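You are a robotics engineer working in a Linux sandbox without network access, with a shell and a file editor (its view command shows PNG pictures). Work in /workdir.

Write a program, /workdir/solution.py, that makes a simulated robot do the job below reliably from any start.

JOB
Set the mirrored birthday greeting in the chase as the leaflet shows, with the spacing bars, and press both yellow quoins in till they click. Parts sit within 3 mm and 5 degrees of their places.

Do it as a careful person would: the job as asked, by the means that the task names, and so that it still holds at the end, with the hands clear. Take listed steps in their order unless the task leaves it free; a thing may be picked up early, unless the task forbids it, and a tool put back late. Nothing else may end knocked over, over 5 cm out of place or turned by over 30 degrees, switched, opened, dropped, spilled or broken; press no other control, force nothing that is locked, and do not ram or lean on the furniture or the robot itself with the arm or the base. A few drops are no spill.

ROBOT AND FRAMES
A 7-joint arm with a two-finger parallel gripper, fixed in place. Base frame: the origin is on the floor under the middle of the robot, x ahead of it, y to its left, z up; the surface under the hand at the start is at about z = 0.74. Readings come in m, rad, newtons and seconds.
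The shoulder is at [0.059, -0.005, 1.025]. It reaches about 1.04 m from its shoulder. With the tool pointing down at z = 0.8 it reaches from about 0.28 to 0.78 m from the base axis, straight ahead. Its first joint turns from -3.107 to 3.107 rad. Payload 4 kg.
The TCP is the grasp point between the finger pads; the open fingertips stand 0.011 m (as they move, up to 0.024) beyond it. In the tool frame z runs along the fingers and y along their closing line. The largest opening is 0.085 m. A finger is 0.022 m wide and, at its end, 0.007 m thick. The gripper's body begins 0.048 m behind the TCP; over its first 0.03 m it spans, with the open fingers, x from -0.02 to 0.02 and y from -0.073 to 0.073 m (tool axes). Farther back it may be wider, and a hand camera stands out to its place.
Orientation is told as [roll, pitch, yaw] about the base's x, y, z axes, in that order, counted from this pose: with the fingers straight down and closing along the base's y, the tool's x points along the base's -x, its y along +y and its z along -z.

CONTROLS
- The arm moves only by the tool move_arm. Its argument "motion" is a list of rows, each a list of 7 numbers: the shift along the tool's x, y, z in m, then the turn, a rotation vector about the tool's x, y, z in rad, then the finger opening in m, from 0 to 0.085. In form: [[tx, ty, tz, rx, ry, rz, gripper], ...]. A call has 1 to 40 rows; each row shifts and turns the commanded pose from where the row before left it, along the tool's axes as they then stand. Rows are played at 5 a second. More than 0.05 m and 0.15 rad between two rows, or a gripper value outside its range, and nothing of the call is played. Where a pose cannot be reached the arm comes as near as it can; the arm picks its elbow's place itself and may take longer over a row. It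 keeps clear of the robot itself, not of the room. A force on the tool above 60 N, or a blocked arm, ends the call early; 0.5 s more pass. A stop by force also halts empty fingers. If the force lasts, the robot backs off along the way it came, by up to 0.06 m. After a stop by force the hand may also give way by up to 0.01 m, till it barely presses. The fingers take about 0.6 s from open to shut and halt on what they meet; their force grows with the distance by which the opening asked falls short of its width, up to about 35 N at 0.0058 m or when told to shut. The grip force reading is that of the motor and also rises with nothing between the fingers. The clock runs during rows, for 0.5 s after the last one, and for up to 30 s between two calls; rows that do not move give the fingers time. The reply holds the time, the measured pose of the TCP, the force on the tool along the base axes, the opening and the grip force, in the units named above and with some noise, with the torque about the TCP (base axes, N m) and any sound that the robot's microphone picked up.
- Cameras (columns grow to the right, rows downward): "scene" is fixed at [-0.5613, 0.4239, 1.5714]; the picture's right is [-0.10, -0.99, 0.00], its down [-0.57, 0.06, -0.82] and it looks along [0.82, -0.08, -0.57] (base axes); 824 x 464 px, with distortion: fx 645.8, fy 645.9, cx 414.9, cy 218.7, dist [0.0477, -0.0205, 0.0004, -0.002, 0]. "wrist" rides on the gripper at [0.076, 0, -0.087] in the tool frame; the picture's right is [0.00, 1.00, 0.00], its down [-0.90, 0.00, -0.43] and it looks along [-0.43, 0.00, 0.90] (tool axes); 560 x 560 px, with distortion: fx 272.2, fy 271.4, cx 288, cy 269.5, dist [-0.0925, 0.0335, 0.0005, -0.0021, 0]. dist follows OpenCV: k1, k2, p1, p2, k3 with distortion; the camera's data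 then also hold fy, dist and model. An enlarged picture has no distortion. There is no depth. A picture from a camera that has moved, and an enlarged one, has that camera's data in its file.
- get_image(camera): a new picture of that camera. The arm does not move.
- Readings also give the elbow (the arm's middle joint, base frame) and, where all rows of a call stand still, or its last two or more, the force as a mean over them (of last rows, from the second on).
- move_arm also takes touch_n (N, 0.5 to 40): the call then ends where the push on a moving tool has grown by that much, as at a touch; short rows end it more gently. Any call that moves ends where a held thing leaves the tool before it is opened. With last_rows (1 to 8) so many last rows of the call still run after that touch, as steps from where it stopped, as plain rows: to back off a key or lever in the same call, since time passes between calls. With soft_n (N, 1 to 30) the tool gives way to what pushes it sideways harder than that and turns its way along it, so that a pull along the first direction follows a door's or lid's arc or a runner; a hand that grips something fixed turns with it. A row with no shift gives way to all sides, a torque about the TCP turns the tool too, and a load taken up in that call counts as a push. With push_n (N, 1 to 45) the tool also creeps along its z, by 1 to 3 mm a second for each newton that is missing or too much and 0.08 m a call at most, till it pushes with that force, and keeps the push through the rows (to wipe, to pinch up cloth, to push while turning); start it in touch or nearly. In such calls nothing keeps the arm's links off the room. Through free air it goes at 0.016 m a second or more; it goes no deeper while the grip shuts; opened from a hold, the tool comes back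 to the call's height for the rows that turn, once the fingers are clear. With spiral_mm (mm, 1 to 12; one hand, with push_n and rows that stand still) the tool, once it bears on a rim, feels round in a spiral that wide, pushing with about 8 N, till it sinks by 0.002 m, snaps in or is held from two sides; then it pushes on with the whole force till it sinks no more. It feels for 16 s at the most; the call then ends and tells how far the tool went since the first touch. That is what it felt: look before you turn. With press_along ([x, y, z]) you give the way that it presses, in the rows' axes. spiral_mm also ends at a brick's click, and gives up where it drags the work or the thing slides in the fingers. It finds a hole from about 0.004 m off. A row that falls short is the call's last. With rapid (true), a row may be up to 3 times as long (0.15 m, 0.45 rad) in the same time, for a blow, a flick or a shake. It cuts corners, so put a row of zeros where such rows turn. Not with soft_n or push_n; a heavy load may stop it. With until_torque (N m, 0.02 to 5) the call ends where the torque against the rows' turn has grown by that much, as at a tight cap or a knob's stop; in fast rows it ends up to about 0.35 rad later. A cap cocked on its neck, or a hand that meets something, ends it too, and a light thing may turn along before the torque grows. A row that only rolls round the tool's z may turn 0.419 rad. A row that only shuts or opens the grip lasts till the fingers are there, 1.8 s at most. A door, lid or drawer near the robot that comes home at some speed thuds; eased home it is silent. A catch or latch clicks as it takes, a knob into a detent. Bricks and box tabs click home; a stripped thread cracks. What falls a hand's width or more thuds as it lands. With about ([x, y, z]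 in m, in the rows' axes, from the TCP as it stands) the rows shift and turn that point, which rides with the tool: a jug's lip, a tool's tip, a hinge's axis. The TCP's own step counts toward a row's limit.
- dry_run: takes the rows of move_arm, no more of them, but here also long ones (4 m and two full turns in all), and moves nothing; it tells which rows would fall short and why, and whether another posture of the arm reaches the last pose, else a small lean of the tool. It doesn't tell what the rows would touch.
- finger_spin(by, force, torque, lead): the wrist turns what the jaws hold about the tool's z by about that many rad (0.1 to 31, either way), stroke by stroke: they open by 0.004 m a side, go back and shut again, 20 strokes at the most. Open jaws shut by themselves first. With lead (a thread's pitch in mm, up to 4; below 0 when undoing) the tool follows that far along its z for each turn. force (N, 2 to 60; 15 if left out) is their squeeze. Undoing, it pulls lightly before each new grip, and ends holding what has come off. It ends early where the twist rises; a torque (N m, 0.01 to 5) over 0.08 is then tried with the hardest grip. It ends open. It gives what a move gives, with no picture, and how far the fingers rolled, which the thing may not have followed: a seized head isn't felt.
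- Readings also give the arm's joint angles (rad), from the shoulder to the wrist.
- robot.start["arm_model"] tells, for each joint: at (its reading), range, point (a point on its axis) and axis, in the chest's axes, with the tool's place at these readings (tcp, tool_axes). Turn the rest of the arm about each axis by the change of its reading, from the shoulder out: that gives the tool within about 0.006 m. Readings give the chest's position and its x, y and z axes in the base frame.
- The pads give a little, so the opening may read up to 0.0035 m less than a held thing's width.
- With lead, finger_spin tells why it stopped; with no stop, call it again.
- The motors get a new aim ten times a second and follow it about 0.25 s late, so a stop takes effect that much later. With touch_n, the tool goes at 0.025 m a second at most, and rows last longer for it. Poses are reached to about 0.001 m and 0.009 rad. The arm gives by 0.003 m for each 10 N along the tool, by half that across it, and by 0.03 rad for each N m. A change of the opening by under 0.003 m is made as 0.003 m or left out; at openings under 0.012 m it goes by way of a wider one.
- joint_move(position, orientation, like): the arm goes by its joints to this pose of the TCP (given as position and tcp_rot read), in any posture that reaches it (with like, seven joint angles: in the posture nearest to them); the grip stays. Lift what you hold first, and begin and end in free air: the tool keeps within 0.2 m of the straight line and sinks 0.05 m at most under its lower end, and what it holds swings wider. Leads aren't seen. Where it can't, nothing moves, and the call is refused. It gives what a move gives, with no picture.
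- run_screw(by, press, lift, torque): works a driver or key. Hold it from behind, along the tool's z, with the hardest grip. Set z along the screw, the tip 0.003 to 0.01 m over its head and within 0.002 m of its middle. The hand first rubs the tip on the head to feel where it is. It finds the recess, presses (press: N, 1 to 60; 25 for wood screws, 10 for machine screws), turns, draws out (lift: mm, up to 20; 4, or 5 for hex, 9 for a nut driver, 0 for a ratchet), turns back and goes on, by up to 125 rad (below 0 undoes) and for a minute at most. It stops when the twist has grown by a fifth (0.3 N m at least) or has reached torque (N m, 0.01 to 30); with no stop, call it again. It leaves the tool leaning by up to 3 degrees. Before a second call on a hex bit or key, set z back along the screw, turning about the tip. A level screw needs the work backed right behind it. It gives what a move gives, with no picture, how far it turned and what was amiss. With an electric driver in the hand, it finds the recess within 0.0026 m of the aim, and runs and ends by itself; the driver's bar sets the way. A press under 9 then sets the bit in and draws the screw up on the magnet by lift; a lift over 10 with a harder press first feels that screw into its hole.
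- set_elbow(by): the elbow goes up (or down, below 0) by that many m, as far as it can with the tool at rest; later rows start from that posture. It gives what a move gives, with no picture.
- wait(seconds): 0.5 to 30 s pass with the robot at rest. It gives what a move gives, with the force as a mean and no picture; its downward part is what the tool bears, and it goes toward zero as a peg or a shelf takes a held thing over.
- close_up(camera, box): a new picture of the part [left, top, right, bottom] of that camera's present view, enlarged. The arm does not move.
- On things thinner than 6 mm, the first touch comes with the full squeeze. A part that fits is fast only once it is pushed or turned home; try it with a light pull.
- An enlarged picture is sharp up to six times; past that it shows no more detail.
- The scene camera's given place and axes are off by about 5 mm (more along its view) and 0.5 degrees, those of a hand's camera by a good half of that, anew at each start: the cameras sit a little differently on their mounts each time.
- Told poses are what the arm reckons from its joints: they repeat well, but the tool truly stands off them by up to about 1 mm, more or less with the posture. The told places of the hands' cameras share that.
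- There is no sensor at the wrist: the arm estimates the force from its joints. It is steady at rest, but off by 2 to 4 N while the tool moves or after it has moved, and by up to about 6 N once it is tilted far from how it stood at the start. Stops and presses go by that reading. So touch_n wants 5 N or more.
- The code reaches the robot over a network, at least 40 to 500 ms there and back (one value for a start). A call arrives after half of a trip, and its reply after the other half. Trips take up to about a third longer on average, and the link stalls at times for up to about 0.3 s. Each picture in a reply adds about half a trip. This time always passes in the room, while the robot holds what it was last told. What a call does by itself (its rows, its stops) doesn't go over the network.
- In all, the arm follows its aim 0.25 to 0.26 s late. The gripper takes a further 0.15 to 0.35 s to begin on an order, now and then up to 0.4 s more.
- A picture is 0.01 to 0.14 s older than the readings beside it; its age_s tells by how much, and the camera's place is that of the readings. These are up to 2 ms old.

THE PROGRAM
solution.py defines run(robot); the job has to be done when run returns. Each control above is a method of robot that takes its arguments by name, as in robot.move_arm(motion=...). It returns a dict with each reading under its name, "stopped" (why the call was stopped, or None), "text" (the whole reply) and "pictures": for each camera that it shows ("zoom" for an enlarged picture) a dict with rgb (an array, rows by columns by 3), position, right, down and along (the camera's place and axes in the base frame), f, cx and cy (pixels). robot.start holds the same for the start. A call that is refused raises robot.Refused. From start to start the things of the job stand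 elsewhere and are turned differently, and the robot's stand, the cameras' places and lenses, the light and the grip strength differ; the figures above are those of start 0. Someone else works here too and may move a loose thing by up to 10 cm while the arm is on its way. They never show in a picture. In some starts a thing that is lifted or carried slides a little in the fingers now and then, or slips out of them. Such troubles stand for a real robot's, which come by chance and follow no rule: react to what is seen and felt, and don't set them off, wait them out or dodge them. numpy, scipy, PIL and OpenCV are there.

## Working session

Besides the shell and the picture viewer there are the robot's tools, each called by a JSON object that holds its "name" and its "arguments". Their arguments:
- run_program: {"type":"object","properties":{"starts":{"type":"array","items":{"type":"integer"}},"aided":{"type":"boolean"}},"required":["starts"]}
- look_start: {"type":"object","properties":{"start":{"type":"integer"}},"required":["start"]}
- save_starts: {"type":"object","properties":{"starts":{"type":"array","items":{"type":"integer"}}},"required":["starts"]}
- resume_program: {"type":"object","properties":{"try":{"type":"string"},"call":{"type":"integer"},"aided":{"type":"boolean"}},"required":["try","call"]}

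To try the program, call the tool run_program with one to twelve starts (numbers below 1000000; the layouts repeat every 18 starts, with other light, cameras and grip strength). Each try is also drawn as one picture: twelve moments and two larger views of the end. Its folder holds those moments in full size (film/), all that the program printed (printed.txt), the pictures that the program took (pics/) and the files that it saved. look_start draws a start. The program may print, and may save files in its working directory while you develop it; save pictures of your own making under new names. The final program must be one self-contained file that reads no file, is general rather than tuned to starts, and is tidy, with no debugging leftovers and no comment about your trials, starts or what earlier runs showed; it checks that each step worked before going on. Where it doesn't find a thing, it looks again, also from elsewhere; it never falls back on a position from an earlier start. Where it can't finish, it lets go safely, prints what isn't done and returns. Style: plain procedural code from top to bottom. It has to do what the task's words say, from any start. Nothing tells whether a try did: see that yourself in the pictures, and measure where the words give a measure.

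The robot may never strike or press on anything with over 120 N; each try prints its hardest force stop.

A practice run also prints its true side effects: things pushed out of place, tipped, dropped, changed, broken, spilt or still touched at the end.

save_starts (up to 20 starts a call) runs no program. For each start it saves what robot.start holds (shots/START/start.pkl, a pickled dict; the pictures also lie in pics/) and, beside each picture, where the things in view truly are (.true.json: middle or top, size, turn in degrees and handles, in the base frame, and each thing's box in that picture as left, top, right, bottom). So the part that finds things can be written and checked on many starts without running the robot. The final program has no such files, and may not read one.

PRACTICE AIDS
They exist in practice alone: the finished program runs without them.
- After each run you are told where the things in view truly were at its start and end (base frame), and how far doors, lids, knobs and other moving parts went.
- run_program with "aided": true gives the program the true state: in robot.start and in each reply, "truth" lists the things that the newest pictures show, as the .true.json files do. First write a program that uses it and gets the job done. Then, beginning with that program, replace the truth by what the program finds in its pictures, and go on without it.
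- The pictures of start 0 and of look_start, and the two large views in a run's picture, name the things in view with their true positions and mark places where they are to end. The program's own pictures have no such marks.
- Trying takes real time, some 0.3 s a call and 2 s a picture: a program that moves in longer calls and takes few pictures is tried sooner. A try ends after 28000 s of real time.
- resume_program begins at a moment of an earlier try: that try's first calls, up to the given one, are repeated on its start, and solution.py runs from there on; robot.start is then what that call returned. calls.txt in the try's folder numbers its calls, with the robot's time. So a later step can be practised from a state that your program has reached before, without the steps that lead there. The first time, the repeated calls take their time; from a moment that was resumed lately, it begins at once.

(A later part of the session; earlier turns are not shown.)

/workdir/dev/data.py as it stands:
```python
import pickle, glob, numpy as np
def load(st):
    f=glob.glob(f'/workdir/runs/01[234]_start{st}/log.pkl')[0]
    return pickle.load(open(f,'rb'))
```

```bash
cd /workdir/dev && cat p3_search.py; cat dbg.py off.py t14.py tr.sh
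```

```text
# ---------------------------------------------------------------- searching pictures for things

CELL = 1.5 * MM
CHASE_FITS, SURE, PLAUSIBLE = 0.75, 0.55, 0.2  # merits of a fit


def colour_map(view, colour, known):
    """How much each pixel has a colour, and which pixels are neither fingers nor one of the known boxes."""
    blur = 0.6 * MM * view["f"] / (view["pose"][1][2] - S["table"])
    image = cv2.GaussianBlur(view["image"], (0, 0), blur)
    if colour == "grey":
        slopes = np.gradient(np.log(image + 10), axis=(0, 1))
        value = ramp(norm(np.hypot(*slopes)) * blur, 0.008, 0.07)
    else:
        value = ramp(likeness(image, colour), 0.05, 0.7)
    return value, view["mask"] * uncovered(view, known)


def level_grid(middle, count, cell, height):
    ticks = (np.arange(count) - (count - 1) / 2) * cell
    return np.stack([*np.meshgrid(middle[0] + ticks, middle[1] + ticks), np.full((count, count), height)], -1)


def plan_of(views, maps, grid):
    """The mean of the views' colour maps at the points of a grid, where more than one view holds them."""
    total, count = np.zeros((2, *grid.shape[:2]), np.float32)
    for view, (value, unknown) in zip(views, maps):
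        pixels = project(view, grid)
        total += sample(value * unknown, pixels) * framed(view, pixels)
        count += framed(view, pixels)
    return total / np.maximum(count, 1) * (count >= min(2, len(views)))


def peaks(answer, least, width):
    return list(zip(*np.nonzero((answer > least) & (answer == cv2.dilate(answer, np.ones((width, width)))))))


def template(kind, R):
    """Weights that answer to the top of a level shape in a plan of its colour (of edges, if it is grey)."""
    half, drawn = SHAPES[kind]["half"][:2], SHAPES[kind]["drawn"]
    reach = np.ceil(abs(R[:2, :2]) @ half / CELL).astype(int) + 4

    def mask(polygons, width=0):
        canvas = np.zeros(2 * reach[::-1] + 1, np.uint8)
        corners = [np.int32((polygon @ R[:2, :2].T / CELL + reach) * 16) for polygon in polygons]
        if width:
            cv2.polylines(canvas, corners, True, 1, width, shift=4)
        else:
            cv2.fillPoly(canvas, corners, 1, shift=4)
        return np.float32(canvas / canvas.sum())

    def grown(length):
        return [oblong(-1, 1, -1, 1) * (half + length)]

    if SHAPES[kind]["colour"] == "grey":
        return 1.2 * (mask(grown(0) + drawn, 1) - mask(grown(-4 * MM) + grown(5 * MM), 1))
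    return mask(grown(-CELL)) - 0.8 * mask(grown(4.5 * MM), 2)


def level_poses(kind, views, maps, middle, span, levels):
    """Rough poses of a bar or the chase in a square, the likeliest first."""
    half, least, found, kept = SHAPES[kind]["half"], 0.1 if SHAPES[kind]["colour"] == "grey" else 0.25, [], []
    grids = [level_grid(middle, int(span / CELL), CELL, level + 2 * half[2]) for level in levels]
    plans = [(grid, plan) for grid in grids for plan in [plan_of(views, maps, grid)] if plan.sum() > 100]
    for angle in np.arange(0, np.pi, 4.5 * MM / norm(half)) if plans else ():
        weights = template(kind, about_z(angle))
        for grid, plan in plans:
            answer = cv2.filter2D(plan, -1, weights, borderType=cv2.BORDER_CONSTANT)
            found += [(answer[at], angle, grid[at] - half[2] * UP) for at in peaks(answer, least, 15)]
    for _, angle, centre in sorted(found, key=lambda guess: -guess[0]):
        if len(kept) < 5 and not any(norm(centre - other) < 8 * MM and abs(angle - its) < 0.15 for its, other in kept):
            kept.append((angle, centre))
    return [(about_z(angle + spin), centre) for angle, centre in kept for spin in (0, np.pi)[:1 + (kind == "chase")]]


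def patches_of(views, maps, middle, span):
    """The middles of patches of a colour that have the size of a block, the strongest first."""
    grid = level_grid(middle, int(span / CELL), CELL, S["table"] + 0.02)
    plan = cv2.morphologyEx(plan_of(views, maps, grid), cv2.MORPH_CLOSE, np.ones((9, 9)))
    broad = cv2.morphologyEx(cv2.GaussianBlur(plan, (0, 0), 4), cv2.MORPH_OPEN, np.ones((37, 37)))
    answer = cv2.GaussianBlur(cv2.morphologyEx(plan - broad, cv2.MORPH_OPEN, np.ones((5, 5))), (0, 0), 4)
    return [grid[at] for at in sorted(peaks(answer, 0.4, 13), key=lambda at: -answer[at])]


@lru_cache(maxsize=None)
def ways_to_lie(kind):
    """Turns in which a small part may lie, level or leaning; its unmarked spots so turned; their faces and areas."""
    shape, compass = SHAPES[kind], [about_z(step * np.pi / 12) for step in range(24)]
    leans = [LEVEL] + [turn(0.42 * about_z(step * np.pi / 3)[0]) for step in range(6)]
    turns = np.array([lean @ R for lean in leans for R in compass]
                     + [R @ turn(axis * np.pi) for axis in (X / 2, Y / 2, X) for R in compass], np.float32)
    area = np.prod(shape["half"]) / (abs(shape["normals"]) @ shape["half"]) / (shape["normals"] @ shape["normals"].T > 0).sum(0)
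    plain = (shape["normals"][:, 2] < 1) | (sample(shape["stamp"], on_stamp(shape["spots"][None]))[0] < 0.4)
    return turns, turns @ np.float32(shape["spots"][plain].T), np.float32(shape["normals"][plain].T * area[plain])


def small_poses(kinds, views, maps, middle, highest):
    """Rough kinds and poses of a small part near a point: those that explain most of its colour in the views."""
    cell, size, play = 2.5 * MM, 24, 9
    heights = np.arange(S["table"] + 7 * MM, highest + 0.02, 3.5 * MM)
    gains = dict.fromkeys(kinds, 0)
    for view, (value, unknown) in zip(views, maps):
        ray, gain = np.float32(unit(view["pose"][1] - middle)), (2 * value - 1) * unknown
        plans = np.array([sample(gain, project(view, level_grid(middle, size + play - 1, cell, z))) for z in heights])
        windows = np.lib.stride_tricks.sliding_window_view(plans, (size, size), (1, 2)).reshape(-1, size * size)
        for kind in gains:
            turns, spots, faces = ways_to_lie(kind)
            at = np.clip((spots[:, :2] - spots[:, 2:] * (ray[:2] / ray[2])[:, None]) / cell + size / 2, 0, size - 1).astype(int)
            index = (np.arange(len(turns))[:, None] * size + at[:, 1]) * size + at[:, 0]
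            shown = np.bincount(index.ravel(), np.maximum(ray @ turns @ faces, 0).ravel(), len(turns) * size * size)
            gains[kind] = gains[kind] + np.float32(shown.reshape(len(turns), -1)) @ windows.T
    centres = np.array([level_grid(middle, play, cell, z) for z in heights]).reshape(-1, 3)
    found = []
    for kind, gain in gains.items():
        turns = ways_to_lie(kind)[0]
        foot = centres[:, 2] - (abs(turns[:, 2]) @ SHAPES[kind]["half"])[:, None]
        gain = gain * (foot > S["table"] - 3 * MM) * (foot < highest + 3 * MM)
        for group in (turns[:, 2, 2] > 0.95, abs(turns[:, 2, 2] - 0.9) < 0.05, turns[:, 2, 2] < 0.5):
            i, j = np.unravel_index(np.argmax(gain * group[:, None]), gain.shape)
            found.append((gain[i, j], kind, (turn(turn_vector(turns[i])), centres[j])))
    return [guess[1:] for guess in sorted(found, key=lambda guess: -guess[0])[:5]]


def is_upright(kind, R):
    return max(R[2] @ twin[:, 2] for twin in SHAPES[kind]["same"]) > 0.72


def in_view(kind, pose, views):
    """The share of a thing's corners that at least two of the views frame."""
    corners = corners_of(body(kind, pose))
    return (sum(framed(view, project(view, corners)) for view in views) >= min(2, len(views))).mean()


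def agreement(kind, pose, views, boxes):
    return match(kind, pose, views, boxes) * ramp(misfit(kind, pose, views, boxes), 0.55, 0.0)


def appraised(kind, pose, views, radii, boxes, held_by=FREE):
    """A thing fitted to the views, with its merit from 0 to 1; lying the right way up is the likelier case."""
    boxes = near(boxes, pose[1], SHAPES[kind]["half"].max() + 0.03)
    if kind == "silver bar" and held_by is FREE:  # its top alone doesn't tell how it is rolled
        across = unit(np.cross(UP, pose[0][:, 0]))
        pose = np.c_[pose[0][:, 0], across, np.cross(pose[0][:, 0], across)], pose[1]
        held_by = stiffness([0.02, 0.02, 0.02, 1e-3, 1, 1], pose[0])
    pose = fit(kind, pose, views, radii, held_by, boxes)
    merit = agreement(kind, pose, views, boxes)
    merit *= 1.0 if is_upright(kind, pose[0]) else 0.93 if pose[0][2, 2] > -0.7 else 0.85
    merit *= ramp(bottom(body(kind, pose)) - S["table"], -0.012, -0.005) * ramp(in_view(kind, pose, views), 0.2, 0.7)
    return {"kind": kind, "pose": pose, "merit": merit}


def is_sure(thing):
    """A bare or narrow face also fits a part of a larger block, so it has to fit better to convince."""
    plain = thing["kind"] == "I" or not is_upright(thing["kind"], thing["pose"][0])
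    return thing["merit"] > SURE + 0.1 * plain


def best_of(things):
    return max(things, key=lambda thing: thing["merit"])


def reconsidered(thing, kinds, views, boxes):
    """The best reading of a box that was found: of all the kinds, and their turns, that would about fill it."""
    (R, centre), shape = thing["pose"], SHAPES[thing["kind"]]
    close, readings = near(boxes, centre, shape["half"].max() + 0.03), []
    for kind in sorted({thing["kind"], *kinds}):
        for Q in SHAPES[kind]["turns"]:
            change = abs(Q) @ SHAPES[kind]["half"] - shape["half"]
            if SHAPES[kind]["colour"] == shape["colour"] and abs(change).max() < 2.8 * MM:
                readings.append((misfit(kind, (R @ Q, centre), views, close) + 10 * norm(change), kind, R @ Q))
    readings.sort(key=lambda reading: reading[0])
    return best_of([thing] + [appraised(kind, (Q, centre), views, NEAR, boxes) for _, kind, Q in readings[:4]])


def identified(guesses, kinds, views, boxes):
    """The best thing that comes of some rough kinds and poses."""
    things = []
    for kind, pose in guesses:
        things.append(appraised(kind, pose, views, WIDE, boxes))
        if is_sure(things[-1]):
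            break
    thing = best_of(things)
    return reconsidered(thing, kinds, views, boxes) if thing["merit"] > 0.1 else thing


def bodies(things):
    return [body(thing["kind"], thing["pose"]) for thing in things]


def overlaps(kind, pose, boxes, depth=3 * MM):
    return bool(boxes) and gaps([body(kind, pose, False)], boxes).min() < -depth


def search(kinds, views, middle, span, levels, fixtures, known):
    """Things of these kinds in a square, apart from the known ones; fixtures and known things are boxes."""
    found = []
    for colour in ("red", "brown", "yellow", "wood", "grey"):
        wanted, tried = sorted({kind for kind in kinds if SHAPES[kind]["colour"] == colour}), []
        for _ in range(2 if colour in ("wood", "yellow") else 1) if wanted else ():
            maps = [colour_map(view, colour, known + bodies(filter(is_sure, found))) for view in views]
            if "bar" in wanted[0]:
                groups = [[(wanted[0], pose) for pose in level_poses(wanted[0], views, maps, middle, span, levels)]]
            else:
                points = [point for point in patches_of(views, maps, middle, span)
                          if not near(S["tall"], point, 5 * MM) and all(norm(point - other) > 0.01 for other in tried)]
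                tried += points
                groups = (small_poses(wanted, views, maps, point, max(levels)) for point in points)
            for guesses in filter(None, groups):
                found.append(identified(guesses, wanted, views, fixtures + known + bodies(filter(is_sure, found))))
    return found


def without_clashes(things, boxes):
    """The plausible things, the best first, but for those that would stand inside a better one or a box."""
    kept = []
    for thing in sorted(things, key=lambda thing: -thing["merit"]):
        if thing["merit"] > PLAUSIBLE and not overlaps(thing["kind"], thing["pose"], boxes + bodies(kept), 4 * MM):
            kept.append(thing)
    return kept


def near(boxes, point, distance):
    return [box for box in boxes if norm(np.maximum(abs((point - box[1]) @ box[0]) - box[2], 0)) < distance]


def find_mats(views, middle, span):
    cell = span / 400
    grid = level_grid(middle, 400, cell, S["table"] + MAT)
    plan = plan_of(views, [colour_map(view, "green", []) for view in views], grid)
    green = cv2.morphologyEx(np.uint8(plan > 0.55), cv2.MORPH_OPEN, np.ones((3, 3)))
    green = cv2.morphologyEx(green, cv2.MORPH_CLOSE, np.ones((int(0.045 / cell),) * 2))
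    mats = []
    for contour in sorted(cv2.findContours(green, cv2.RETR_EXTERNAL, cv2.CHAIN_APPROX_SIMPLE)[0], key=cv2.contourArea)[::-1]:
        centre, size, angle = cv2.minAreaRect(contour)
        if cv2.contourArea(contour) * cell ** 2 > 0.008 and max(size) * cell < 0.33:
            mats.append((about_z(np.radians(angle)), grid[0, 0] + [*np.multiply(centre, cell), -MAT / 2],
                         np.array([*np.multiply(size, cell / 2) + 4 * MM, MAT / 2])))
    return mats[:2]


def raised_points(views):
    """Features that two views share, where they stand well above the table."""
    sift, features, points = cv2.SIFT_create(contrastThreshold=0.015), [], []
    for view in views:
        keys, codes = sift.detectAndCompute(np.uint8(view["image"].mean(-1)), view["mask"])
        rays = np.c_[(cv2.KeyPoint_convert(keys) - view["centre"]) / view["f"], np.ones(len(keys))]
        features.append((view["pose"][1], unit(rays @ view["pose"][0].T), codes))
    for (a, rays_a, codes_a), (b, rays_b, codes_b) in combinations(features, 2):
        for best, second in cv2.BFMatcher().knnMatch(codes_a, codes_b, k=2):
            u, v = rays_a[best.queryIdx], rays_b[best.trainIdx]
            lengths = np.linalg.lstsq(np.c_[u, -v], b - a, rcond=None)[0]
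            p, q = a + lengths[0] * u, b + lengths[1] * v
            if best.distance < 0.8 * second.distance and norm(p - q) < 4 * MM and 0.04 < p[2] - S["table"] < 0.3:
                points.append(p)
    return np.array(points).reshape(-1, 3)


def find_leaflet(views):
    """A list of one box round the leaflet and its stand, from the plane that its print lies in; empty if there is none."""
    points, dice = raised_points(views), np.random.default_rng(0)
    if len(points) < 12:
        return []
    trios = points[dice.integers(len(points), size=(400, 3))]
    normals = unit(np.cross(trios[:, 1] - trios[:, 0], trios[:, 2] - trios[:, 0]))
    close = (abs(points @ normals.T - (trios[:, 0] * normals).sum(-1)) < 4 * MM) & (norm(normals[:, :2]) > 0.6)
    points = points[close[:, np.argmax(close.sum(0))]]
    points = points[norm(points - np.median(points, axis=0)) < 0.35]
    if len(points) < 12 or np.std(points[:, 2]) < 5 * MM:
        return []
    normal = np.linalg.svd(points - points.mean(0), full_matrices=False)[2][2]
    normal *= np.sign(normal[2])
    across = unit(np.cross(UP, normal))
    pose = np.c_[across, np.cross(normal, across), normal], points.mean(0)
    low, high = np.percentile((points - pose[1]) @ across, [1, 99])
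    foot = (S["table"] - pose[1][2]) / pose[0][2, 1]
    spare = max(0.03, (0.47 - high + low) / 2)
    return [box_between(pose, [low - spare, foot, -0.15], [high + spare, foot + 0.33, 5 * MM])]


import pickle, time, copy, traceback, base64
np.set_printoptions(suppress=True, precision=2, linewidth=200)
_G = dict(globals())
LOGF, TRACE = open('log.pkl', 'wb'), open('trace.txt', 'w')
N = dict(call=0, view=0, step=0)
def state():
    return {k: v for k, v in S.items() if k not in ('robot', 'lens', 'reply')}
def log(what, **k):
    pickle.dump(dict(k, what=what, call=N['call']), LOGF); LOGF.flush()
def trace(*a):
    _print(*a, file=TRACE, flush=True)
_print = print
def print(*a):
    _print(*a); trace('PRINT', *a); N['prints'] = N.get('prints', 0) + 1
def told(t):
    if not t: return str(t)
    R, c = t['pose']
    if S.get('chase') and is_over_chase(c):
        R, c = in_chase(t['pose']); w = 'in'
    else: c = c - S['table'] * UP; w = 'at'
    return f"{t['kind'][:3]}:{t.get('merit', 0):.2f} {w}({c[0]*1e3:.1f},{c[1]*1e3:.1f},{c[2]*1e3:.1f}) y{np.degrees(np.arctan2(R[1,0],R[0,0])):.1f} t{np.degrees(np.arccos(np.clip(R[2,2],-1,1))):.0f}"
class Counting:
    def __init__(self, robot): self.robot, self.start, self.Refused = robot, robot.start, robot.Refused
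    def __getattr__(self, name):
        def f(**k):
            r = getattr(self.robot, name)(**k); N['call'] += 1; return r
        return f
def view_of(picture, hand=()):
    view = _G['view_of'](picture, hand)
    view['id'] = N['view']; N['view'] += 1
    log('view', id=view['id'], picture=dict(picture, rgb=cv2.imencode('.png', picture['rgb'])[1]), hand=list(hand), tool=S['tool'], mount=S['mount'])
    return view
def call(control, **arguments):
    r = _G['call'](control, **arguments)
    p = in_chase(S['tool'])[1] if S.get('chase') and is_over_chase(S['tool'][1]) else S['tool'][1]
    trace('      ', N['call'], control[:4], len(arguments.get('motion', [])), *[f'{k}={v}' for k, v in arguments.items() if k in ('touch_n', 'push_n')], 't', r['time_s'], 'p', np.round(p * 1e3, 1), 'F', r['ft_force'], 'w', r['width'], 'j', np.round(np.array(r['joint angles'])[[2, 6]], 2), (r['stopped'] or '')[:70], r.get('heard') or '')
    return r
def revise(views, middle, span):
    log('revise', S=state(), ids=[v['id'] for v in views], middle=middle, span=span)
    old = list(S['things']); t0 = time.process_time()
    _G['revise'](views, middle, span)
    new = [t for t in S['things'] if not any(t is o for o in old)]
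    trace('    revise', [v['id'] for v in views], f'{span:.2f} {time.process_time()-t0:.1f}s', len(old), '>', len(S['things']), ' | '.join(map(told, new)))
def check_load(view):
    log('load', S=state(), id=view['id']); before = S['held']['pose']
    v = _G['check_load'](view)
    a = S['held']['pose']
    trace('    load', N['view'] - 1, bool(v), 'shift', (a[1] - before[1]) * 1e3, 'turn', np.degrees(turn_vector(a[0] @ before[0].T)))
    return v
def follow_chase(pose):
    d = in_chase(pose); trace('    chase', d[1][:2] * 1e3, f'{np.degrees(turn_vector(d[0])[2]):.2f}')
    _G['follow_chase'](pose)
def pick(thing, pose, opening, held):
    g = inverse(held['pose'])
    trace('  pick', told(thing), f"lean {np.degrees(norm(lean_of(pose[0]))):.0f} w {held['width']*1e3:.0f} open {opening*1e3:.0f} askew {held['askew']} tip", (g[1] + g[0][:, 2] * fingertip(held['width'])) * 1e3)
    r = _G['pick'](thing, pose, opening, held); trace('  picked', r); return r
def traced(name, show=lambda r: r):
    def f(*a, **k):
        r = _G[name](*a, **k); trace('  ' + name, show(r)); return r
    globals()[name] = f
traced('examine', told); traced('find', told); traced('enter'); traced('lay_aside'); traced('inspect_chase'); traced('gauge', lambda r: (r, S['table'], S['mount'][1] * 1e3, S['chase'][1], [(b[1], b[0][:, 2], b[2][0]) for b in S['tall']]))
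traced('drag_for', lambda r: r and r[3]); traced('take'); traced('draw_chase')
traced('push_for', lambda r: r and (r[0], in_chase(r[1])[1] * 1e3 - (fingertip(r[0]) * 1e3 - 4) * UP, r[2] @ S['chase'][0] * 1e3, round(np.degrees(heading_of(in_chase(r[1])[0])))))
def next_step():
    log('step', S=state(), step=N['step'])
    left = unfinished()
    if left: trace('STEP', N['step'], 'call', N['call'], 'slot', [k is left[0][0] for k in S['slots']].index(True), left[0][0]['kind'], told(left[0][1]), left[0][1] and offsets(left[0][1], left[0][0]).min(0) * 1e3, f'cpu {time.process_time():.0f}')
    N['step'] += 1
    if left and STOP(left[0][0], left[0][1]) or N.get('prints', 0) > 12 or N['step'] > 70: return False
    return _G['next_step']()
STOP = lambda slot, thing: False
def events(name):
    f = open(name, 'rb')
    while True:
        try: yield pickle.load(f)
        except Exception: return
def resume(robot):
    import glob
    name, hit = glob.glob(f'/workdir/runs/{RES[0]}*/log.pkl')[0], RES[1]
    E = [e for e in events(name) if e['what'] == 'lens' or e['what'] == 'step' and e['step'] == hit]
    lens, e = E[0]['lens'], E[1]; log('lens', lens=lens); trace('RESUME', name, hit)
    S.update(draws=0); S.update(e['S']); N.update(call=e['call'], step=hit)
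    S.update(robot=robot, lens=lens, reply=robot.start); aim = S['aim']
    call('wait', seconds=0.5); S['aim'] = aim
def BODY(robot):
    while next_step():
        pass
    rise(); print('left:', [slot['kind'] for slot, _ in unfinished()])
def run(robot):
    robot = Counting(robot)
    try:
        if robot.start['time_s'] > 5: resume(robot); BODY(robot)
        else:
            log('lens', lens=robot.start['pictures']['wrist']); _G['run'](robot)
    except Exception:
        print(traceback.format_exc())
    log('end', S=state())
    print('steps', N['step'], 'calls', N['call'], 'views', N['view'], f'cpu {time.process_time():.0f}')
import sys,time,json,glob,pickle,os
sys.path.insert(0,'/workdir/dev')
from data import load
for f in sorted(glob.glob('/workdir/dev/p[0-9]_*.py')): exec(compile(open(f).read(),f,'exec'))
np.set_printoptions(suppress=True,precision=2,linewidth=170)
def views_of(st):
    L=load(st); S['mount']=(LEVEL,np.zeros(3)); V={}
    for t,p,r,_ in L[1:]:
        pose=(Rotation.from_euler('xyz',r['tcp_rot']).as_matrix()@DOWN,np.array(r['position']))
        V.setdefault(t,[]).append(view_of(p,finger_boxes(pose,r['width'])))
    S['white']=table_tint(V['A'][0]); S['table']=0.74
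    return V,L[0][3]
def open_run(name):
    global RUN
    RUN=pickle.load(open(glob.glob(f'/workdir/runs/{name}*/log.pkl')[0],'rb')); S.update(RUN['S']); return RUN
def V_(i):
    p=RUN['views'][i]; v=view_of(dict(p,rgb=cv2.imdecode(p['rgb'],1)),p['hand']); v['tool']=p['tool']; return v
def tagged(*tags): return [V_(i) for i,p in enumerate(RUN['views']) if p['tag'] in tags]
def draw(view,things,scale=1.0,text=True,boxes=()):
    im=cv2.resize(np.uint8(view['image'][...,::-1]),None,fx=scale,fy=scale,interpolation=cv2.INTER_CUBIC if scale>=1 else cv2.INTER_AREA)
    for t in things:
        kind,pose,*q=(t['kind'],t['pose'],t.get('merit',0)) if isinstance(t,dict) else t
        P,_,s=outline(SHAPES[kind],pose,view,list(boxes))
        for u,k in zip((project(view,P)+.5)*scale-.5,s): cv2.circle(im,(int(u[0]*16),int(u[1]*16)),11,[(255,0,255),(255,255,0),(0,255,0),(0,128,255)][k],-1,cv2.LINE_AA,4)
        u=project(view,pose[1])*scale
        if text and len(P): cv2.putText(im,kind[:3]+(' %.2f'%q[0] if q else ''),(int(u[0])-20,int(u[1])-22),0,.45,(0,0,255),1,cv2.LINE_AA)
    return im
def sheet(ims,cols,name='/workdir/v/a.png'):
    ims=list(ims)
    while len(ims)%cols: ims.append(ims[0]*0)
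    cv2.imwrite(name,np.vstack([np.hstack(ims[i:i+cols]) for i in range(0,len(ims),cols)]))
def truth_kind(t):
    n=t['name'].split()
    return '*' if n[0]=='star' else n[1].upper() if n[0]=='letter' else 'chase' if n[1]=='chase' else 'quoin' if n[1]=='quoin' else n[0]+' bar'
def open_log(name):
    global EV,VIEWS
    f=open(glob.glob(f'/workdir/runs/{name}*/log.pkl')[0],'rb'); EV=[]
    while True:
        try: EV.append(pickle.load(f))
        except Exception: break
    VIEWS={e['id']:e for e in EV if e['what']=='view'}; S.update([e for e in EV if 'S' in e][-1]['S']); return EV
def W_(i):
    e=VIEWS[i]; p=e['picture']; v=view_of(dict(p,rgb=cv2.imdecode(p['rgb'],1)),e['hand']); v['tool']=e['tool']; v['id']=i; return v
def at(e):
    import copy; S.update(copy.deepcopy(e['S']))
exec(open('/workdir/dev/off.py').read())
open_log(sys.argv[1]); ims=[]
for i in map(int,sys.argv[2:]):
    k=[j for j,e in enumerate(EV) if e['what']=='view' and e['id']==i][0]
    nxt=[e for e in EV[k+1:] if 'S' in e]
    L=[e for e in EV if e['what']=='load' and e['id']==i]
    if L:
        at(L[0]); v=W_(i); check_load(v)
        th=[(S['held']['kind'],joined(S['tool'],S['held']['pose']))]
    else:
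        e=[e for e in nxt if e['what']=='revise'][0]; at(e); V=[W_(j) for j in e['ids']]; revise(V,e['middle'],e['span']); v=W_(i); th=S['things']
    im=draw(v,th,560/v['image'].shape[0]); cv2.putText(im,str(i),(5,20),0,.7,(0,255,255),2); ims.append(im)
sheet(ims,3 if len(ims)>4 or len(ims)==3 else 2)
#!/bin/bash
# short digest of a run's trace
f=$(ls -d /workdir/runs/$1*/trace.txt | head -1)
grep -v "^       " $f | grep -vE "revise|inspect_chase True|lay_aside None|  find |picked True|enter True|take True" | awk '/^    chase/{gsub(/[\[\]]/," "); if ($2*$2+$3*$3>0.6) print; next} {print}' | cut -c1-${2:-170}
```

```bash
cd /workdir/dev && cat p7_grip.py p5_look.py
```

```text
# ---------------------------------------------------------------- taking a part and laying it aside

def turns_left(kind, R):
    """How many quarter turns a part is from lying the right way up."""
    return round(1 - max(R[2] @ twin[:, 2] for twin in SHAPES[kind]["same"]))


def grips(kind, pose):
    """Ways to hold a part, the most natural first: a cost, the pose of the tool, and the load that it then has."""
    half, upward, found = SHAPES[kind]["half"], np.argmax(abs(pose[0][2])), []
    top = np.sign(pose[0][2, upward]) * LEVEL[upward]
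    for across, sign, pitch in product(range(3), (1, -1), either_way(0.26, 0.52, 0.79, 1.05)):
        if across == upward or half[across] > 0.03:
            continue
        relief = SHAPES[kind]["relief"] * (across == 2)
        along, width, y = 3 - upward - across, 2 * half[across] + relief, sign * LEVEL[across]
        z = turn(pitch * y) @ -top
        axes = np.c_[np.cross(y, z), y, z]
        for offset, depth in product(either_way(0.004, 0.02, 0.038), np.array([10, 8, 6.5, 5, 3, 1.5, 0, -1.4]) * MM):
            tip = (half[upward] - depth) * top + offset * LEVEL[along] + relief / 2 * UP
            bite = depth + 0.009 * abs(np.sin(pitch))
            if abs(offset) > half[along] - 3 * MM or bite < 4.9 * MM:
                continue
            grip = axes, tip - fingertip(width) * z
            load = inverse(grip)
            end_hidden = "bar" in kind and not 0.018 < load[1][0] + half[along] * np.cos(pitch) < 0.105
            cost = (0.5 * abs(pitch) + (3 if kind == "silver bar" else 0.3) * abs(offset) / half[along]
                    + 60 * max(0.01 - bite, 0) + 0.6 * end_hidden + 0.3 * (width > 0.04))
            found += [(cost + 2 * abs(roll), grip, tip, roll * LEVEL[along],
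                       {"kind": kind, "pose": load, "width": width, "askew": abs(roll)})
                      for roll in either_way(0.15, 0.3, 0.4)]
    for cost, grip, tip, roll, held in sorted(found, key=lambda option: option[0]):
        yield cost, joined(pose, joined((turn(roll), tip - turn(roll) @ tip), grip)), held


def best_grip(thing, use):
    """The pose, opening and load of the best grip on a thing for which use(load) has a plan; None if there is none."""
    boxes, own = obstacles(thing["pose"][1], 0.25, thing), [body(thing["kind"], thing["pose"])]
    least, best = np.inf, None
    for cost, pose, held in grips(thing["kind"], thing["pose"]):
        if cost > least:
            break
        strain = awkwardness(pose)
        if strain is None or wrist_turn(shifted(pose, 0.05 * UP), 3 * MM) is None:
            continue
        shut = clearance(pose, held["width"], boxes)
        if shut < MM:
            continue
        room, opening = max((min(shut, clearance(pose, held["width"] + spare, boxes + own)) + spare / 100,
                             held["width"] + spare) for spare in (0.018, 0.012, 0.006))
        cost += strain + 0.5 * ramp(room, 5 * MM, MM) + 0.3 * sum(
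            norm(pose[1] - p) < 8 * MM and norm(turn_vector(R.T @ pose[0])) < 0.1 for R, p in S["missed"])
        plan = room > MM and cost < least and use(held)
        if plan and cost + plan[0] < least:
            least, best = cost + plan[0], (pose, opening, held)
    return best


def pick(thing, pose, opening, held):
    """Takes a thing and lifts it.  False, with the hand empty, if it wasn't there as expected."""
    if reach_down(pose, opening):
        if -4.5 * MM < set_fingers(0) - held["width"] < 2 * MM + 0.014 * held["askew"]:
            S["things"] = [other for other in S["things"] if other is not thing]
            S["held"] = held
            rise()
            return bool(S["held"])
        set_fingers(opening)
        rise()
    print(f"The grip on the {name_of(held['kind'])} missed.")
    S["missed"].append(pose)
    return False


def load_view():
    kind, pose = S["held"]["kind"], joined(S["tool"], S["held"]["pose"])
    return snap(corners_of((*pose, SHAPES[kind]["half"] + 0.025)))


def check_load(view):
    """Measures how the load sits in the fingers.  False if the picture doesn't show it clearly."""
    held, tool = S["held"], S["tool"]
    kind, pose = held["kind"], joined(tool, held["pose"])
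    boxes = near(fixtures() + bodies(S["things"]), pose[1], 0.12)
    held_by = stiffness([0.01, 0.001, 0.003, 0.005, 0.15, 0.02], tool[0])
    tip, fits = fingertip(held["width"]) * UP, []
    for pitch, shift in product(either_way(0.07, 0.2, 0.4), either_way(0.006, 0.012)):
        slid = joined((turn(pitch * Y), tip - turn(pitch * Y) @ tip + shift * X), held["pose"])
        fitted = fit(kind, joined(tool, slid), [view], WIDE if fits else WIDE[4:], held_by, boxes)
        doubt = 0.3 * ramp(roughness(kind, fitted, [view], boxes), 0.2, 0.5) + 0.04 * bool(pitch or shift)
        fits.append((agreement(kind, fitted, [view], boxes) - doubt, fitted))
        if fits[-1][0] > 0.7 and "bar" not in kind:
            break
    merit, pose = max(fits, key=lambda option: option[0])
    if merit > 0.3:
        held["pose"] = joined(inverse(tool), pose)
    return merit > 0.3


def check_load_turned():
    """The same with the hand turned, for when glare washes out the load's colour."""
    R, point = S["tool"]
    turned = [(tool_axes(heading_of(R) + spin), point + 0.02 * UP) for spin in (1.0, -1.0)]
    return any(S["held"] and is_passable(pose, 0.008) and travel(pose, rest=1) and check_load(load_view()) for pose in turned)


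def free_spots(but):
    """Points on the mats with their costs, the freest and handiest first."""
    others, spots = bodies(S["things"]) + S["tall"], []
    for (R, centre, half), x, y in product(S["mats"], *[np.linspace(-1, 1, 7)] * 2):
        point = centre + R @ ((half - [0.03, 0.03, 0]) * [x, y, 1])
        crowding = sum(0.15 * len(near(others, point, distance)) for distance in (0.03, 0.05, 0.08))
        if all(norm(point - other) > 0.04 for other in but):
            spots.append((crowding + 2 * abs(norm((point - SHOULDER)[:2]) - 0.56) + 0.5 * norm(point - S["tool"][1]), point))
    return sorted(spots, key=lambda spot: spot[0])


def releases(held, turns):
    """Poses over a spot from which a load settles that many quarter turns from the right way up; with their falls.

    A bar can't be turned about its length between the fingers, so it is let go tipped, and topples the rest of the
    way.  A block that has swivelled in the fingers may be let go on an edge.
    """
    kind, half, grip = held["kind"], SHAPES[held["kind"]]["half"], inverse(held["pose"])
    table, topples = [(LEVEL, -0.1 * UP, np.array([1, 1, 0.1]))], "bar" in kind
    tips = either_way(0.75) if topples else either_way(0.12, 0.24) if held is S["held"] else [0]
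    for tip, up in product(tips, (*LEVEL, *-LEVEL)):
        flat = turn_between(up, UP) if up[2] >= 0 else turn(np.pi * X)
        R, toppling = flat @ turn(tip * (LEVEL[np.argmax(half)] if topples else grip[0][:, 1])), topples and tip != 0
        if turns_left(kind, flat) == turns and abs(flat[2]) @ half < 0.02 and (R @ grip[0])[2, 2] < -0.4:
            lying = R, abs(R[2]) @ half * UP
            room = clearance(joined(lying, grip), held["width"] + (0.003 if toppling else 0.008), table)
            if toppling or room > MM:
                fall = max(0.5 * MM - room, 0) + 6 * MM * S["topples"] * toppling
                yield shifted(lying, fall * UP), fall


def rest_for(held, turns, spots):
    """A cost, a pose of the tool and a spot for laying a load down that many quarter turns from the right way up.

    A part on its side is best laid facing across the arm, since the wrist can lean that way for the next turn.
    """
    kind, grip = held["kind"], inverse(held["pose"])
    for (lying, fall), (cost, spot) in product(releases(held, turns), spots[:25]):
        boxes = [box for box in obstacles(spot, 0.25) if box[1][2] + box[2][2] > spot[2] + MM]
        parts = [joined((about_z(step * np.pi / 6), spot), lying) for step in range(12)]
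        strains = [(strain + 0.7 * abs(part[0][:, 2] @ outward(spot)), step)
                   for step, part in enumerate(parts) for strain in [awkwardness(joined(part, grip))] if strain is not None]
        for strain, step in sorted(strains):
            pose = joined(parts[step], grip)
            if (wrist_turn(shifted(pose, 0.05 * UP), 5 * MM) is not None and is_on_mat(body(kind, parts[step]))
                    and (not boxes or not overlaps(kind, parts[step], boxes, -8 * MM)
                         and clearance(pose, held["width"] + 0.012, boxes) > 2 * MM)):
                return 0.3 * (cost - spots[0][0]) + strain + 200 * fall, pose, spot
    return None


def is_on_mat(box):
    return any((abs((corners_of(box) - centre) @ R)[:, :2] < half[:2] - 4 * MM).all() for R, centre, half in S["mats"])


def let_go(level):
    """Opens the fingers as far as there is room, so that the load settles on a level, and draws them up."""
    held, S["held"] = S["held"], None
    pose = joined(S["tool"], held["pose"])
    boxes = obstacles(pose[1], 0.15)
    spares = [spare for spare in (0.012, 0.007) if clearance(S["tool"], held["width"] + spare, boxes) > 0.5 * MM]
    set_fingers(held["width"] + max(spares, default=0.003))
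    S["things"].append({"kind": held["kind"], "pose": laid_flat(held["kind"], pose, level), "merit": SURE})
    S["topples"] += "bar" in held["kind"] and abs(pose[0][2]).max() < 0.85
    rise()


def lay_aside():
    """Lays the load on a free spot of a mat, as nearly the right way up as the grip allows."""
    blocked = []
    while S["held"]:
        check_load(load_view())
        spots = free_spots(blocked)
        plan = next(filter(None, (rest_for(S["held"], turns, spots) for turns in range(3))), None)
        if plan and len(blocked) < 4:
            blocked.append(plan[2])
            if not travel(shifted(plan[1], 0.03 * UP)):
                continue
            move(shifted(plan[1], -2.5 * MM * UP), 2 * MM, touch_n=6)
            if S["tool"][1][2] > plan[1][1][2] + 5 * MM:
                rise()
                continue
        else:
            move(shifted(S["tool"], (S["table"] - min(map(bottom, moving_boxes(S["tool"])))) * UP), 2 * MM, touch_n=6)
        if S["held"]:
            let_go(S["table"] + MAT)


def take(thing, use):
    """Picks a thing up for a use, or else so that it can be laid down better.  None if no grip is free."""
    turns, spots = turns_left(thing["kind"], thing["pose"][0]), free_spots([])
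    uses = [use] * bool(use and not turns) + [
        lambda held, left=left: rest_for(held, left, spots) for left in range(max(turns - 1, 0), turns + 1)]
    grip = next(filter(None, (best_grip(thing, use) for use in uses)), None)
    return grip and pick(thing, *grip)


# ---------------------------------------------------------------- looking round

def snap(points):
    """An enlarged picture from the hand's camera that frames the points."""
    lens = S["lens"]
    local = (np.array(points) - S["tool"][1]) @ S["tool"][0] - CAMERA_AT
    matrix = np.array([[lens["f"], 0, lens["cx"]], [0, lens["f"], lens["cy"]], [0, 0, 1]])
    pixels = cv2.projectPoints(local @ CAMERA_AXES, np.zeros(3), np.zeros(3), matrix, lens.get("dist"))[0][:, 0]
    size = min(lens["rgb"].shape[:2])
    pixels = np.clip(pixels, 0, size)
    half = max(size / 12, np.ptp(pixels, axis=0).max() / 2)
    middle = np.clip((pixels.min(0) + pixels.max(0)) / 2, half, size - half)
    reply = S["robot"].close_up(camera="wrist", box=[int(round(edge)) for edge in (*middle - half, *middle + half)])
    return view_of(reply["pictures"]["zoom"], finger_boxes(S["tool"], S["held"]["width"] if S["held"] else S["reply"]["width"]))


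def viewpoint(target, distance, heading, side, ahead=0.12, lean=0.0):
    """A pose of the tool whose camera has the target in view, from one side; it leans as far as reach asks for."""
    axis = np.cross(outward(target), UP)
    for more in sorted(np.arange(-0.5, 0.85, 0.1), key=abs):
        for flip in (1, -1):
            R = tool_axes(heading + np.pi * (flip < 0), (lean + more) * axis)
            pose = R, target - R @ (distance * np.array([-ahead, flip * side, 1]) + CAMERA_AT)
            if is_passable(pose, 0.01) and lifted(pose)[1][2] < pose[1][2] + 0.01:
                return lifted(pose)
    return None


def look(target, span, distance, stations):
    """Pictures of a square round the target, one from each station: the heading and offsets of a viewpoint."""
    views, S["opening"] = [], OPEN
    for station in stations:
        pose = viewpoint(target, distance, *station)
        if pose and travel(pose, rest=2):
            views.append(snap([target + sign * axis * span / 2 for axis in pose[0].T[:2] for sign in (-1, 1)]))
    return views


def pair(heading, side):
    return [(heading, -side), (heading, side)]


def sweep(angles, reach, lean):
    """Wide pictures of the table at some bearings from the robot."""
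    targets = [SHOULDER * X + reach * about_z(angle)[:, 0] + S["table"] * UP for angle in angles]
    return [view for angle, target in zip(angles, targets) for view in look(target, 1.2, 0.48, [(angle + np.pi, 0.0, 0.0, lean)])]


def overview(reach):
    """Finds the mats and the leaflet.  Gives the pictures of the table, or none if they show no mat."""
    views = sweep(np.linspace(-1.0, 1.45, 8), reach, 0.4)
    if not views:
        return []
    S["white"] = np.median([table_tint(view) for view in views], axis=0)
    S["mats"] = find_mats(views, 0.4 * X + 0.1 * Y, 1.9)
    if not S["mats"]:
        return []
    S["tall"] = find_leaflet(views + sweep(bearing(between_mats()) + np.linspace(0.45, -0.45, 4), 0.88, 0.8))
    return views


def between_mats():
    return np.mean([mat[1] for mat in S["mats"]], axis=0)


def beside(pose):
    """A pose of the chase and others beside it, since a fit can take one edge of a wall for the other."""
    shifts = sorted(product(either_way(0.007, 0.014), either_way(0.007, 0.014), [0]), key=lambda shift: norm(np.array(shift)))
    return [shifted(pose, pose[0] @ shift) for shift in shifts]


def find_chase(views, middle, span):
    """Rough poses that the chase may have in a square, the likeliest first."""
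    maps = [colour_map(view, "grey", []) for view in views]
    poses = [fit("chase", pose, views, (8, 6, *WIDE), LYING)
             for pose in level_poses("chase", views, maps, middle, span, [S["table"]])]
    merits = np.array([agreement("chase", pose, views, []) for pose in poses])
    return [poses[index] for index in np.argsort(-merits) if merits[index] > max(0.04, 0.4 * merits.max())]


def feel_level(point, heading):
    """The height of a surface that was seen at a point: as the fingers feel it, if they find it about there."""
    touching = tool_axes(heading), point + fingertip(0.03) * UP
    if not reach_down(shifted(touching, 4 * MM * UP), 0.03):
        return point[2]
    met = not move(shifted(touching, -6 * MM * UP), MM, touch_n=6)
    felt = S["tool"][1][2] - fingertip(S["reply"]["width"])
    rise()
    return felt if met and abs(felt - point[2]) < 2 * MM else point[2]


def gauge(rough):
    """Measures the empty chase, sets the camera's mounting right by it, and takes the height of the table by touch."""
    middle, base = rough[1], bearing(rough[1])
    views = look(middle, 0.28, 0.27, pair(base - 1.2, 0.4) + [(base + np.pi, 0.0, 0.12, 0.5)] + pair(base + 1.2, 0.4))
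    if len(views) < 3:
        return False
    for start, spin in product(beside(rough), (0, np.pi)):
        S["chase"] = calibrate((start[0] @ about_z(spin), start[1]), NO_SHIFT, views, (10, 8, 6, 5, 4, 3, 2, 1.4, 1, 1), UPRIGHT)
        if match("chase", S["chase"], views) > CHASE_FITS:
            break
    else:
        return False
    heading = work_heading()
    for spin in (np.pi, 0):
        views += look(S["chase"][1], 0.26, 0.17, pair(heading + spin, 0.3))
    seen = calibrate(S["chase"], S["mount"], views, NEAR, UPRIGHT)
    S["table"] = feel_level(seen[1] + (FLOOR - WALL / 2) * UP, heading) - FLOOR
    S["chase"] = calibrate(laid_flat("chase", seen, S["table"]), S["mount"], views, NEAR, LYING)
    S["mats"] = [(R, centre * [1, 1, 0] + (S["table"] + MAT / 2) * UP, half) for R, centre, half in S["mats"]]
    return match("chase", S["chase"], views) > CHASE_FITS


def work_heading():
    """The heading of the tool along the rows that suits the arm and keeps the camera off the leaflet."""
    R, centre = S["chase"]
    options = []
    for heading in np.arctan2(R[1, 0], R[0, 0]) + np.array([0, np.pi]):
        poses = [(tool_axes(heading), centre + R @ [*corner, 0.025]) for corner in oblong(-0.09, 0.09, -0.05, 0.05)]
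        costs = [awkwardness(pose) if is_passable(pose, 0.008) else 2 for pose in poses]
        options.append((sum(costs), heading))
    return min(options)[1]
```

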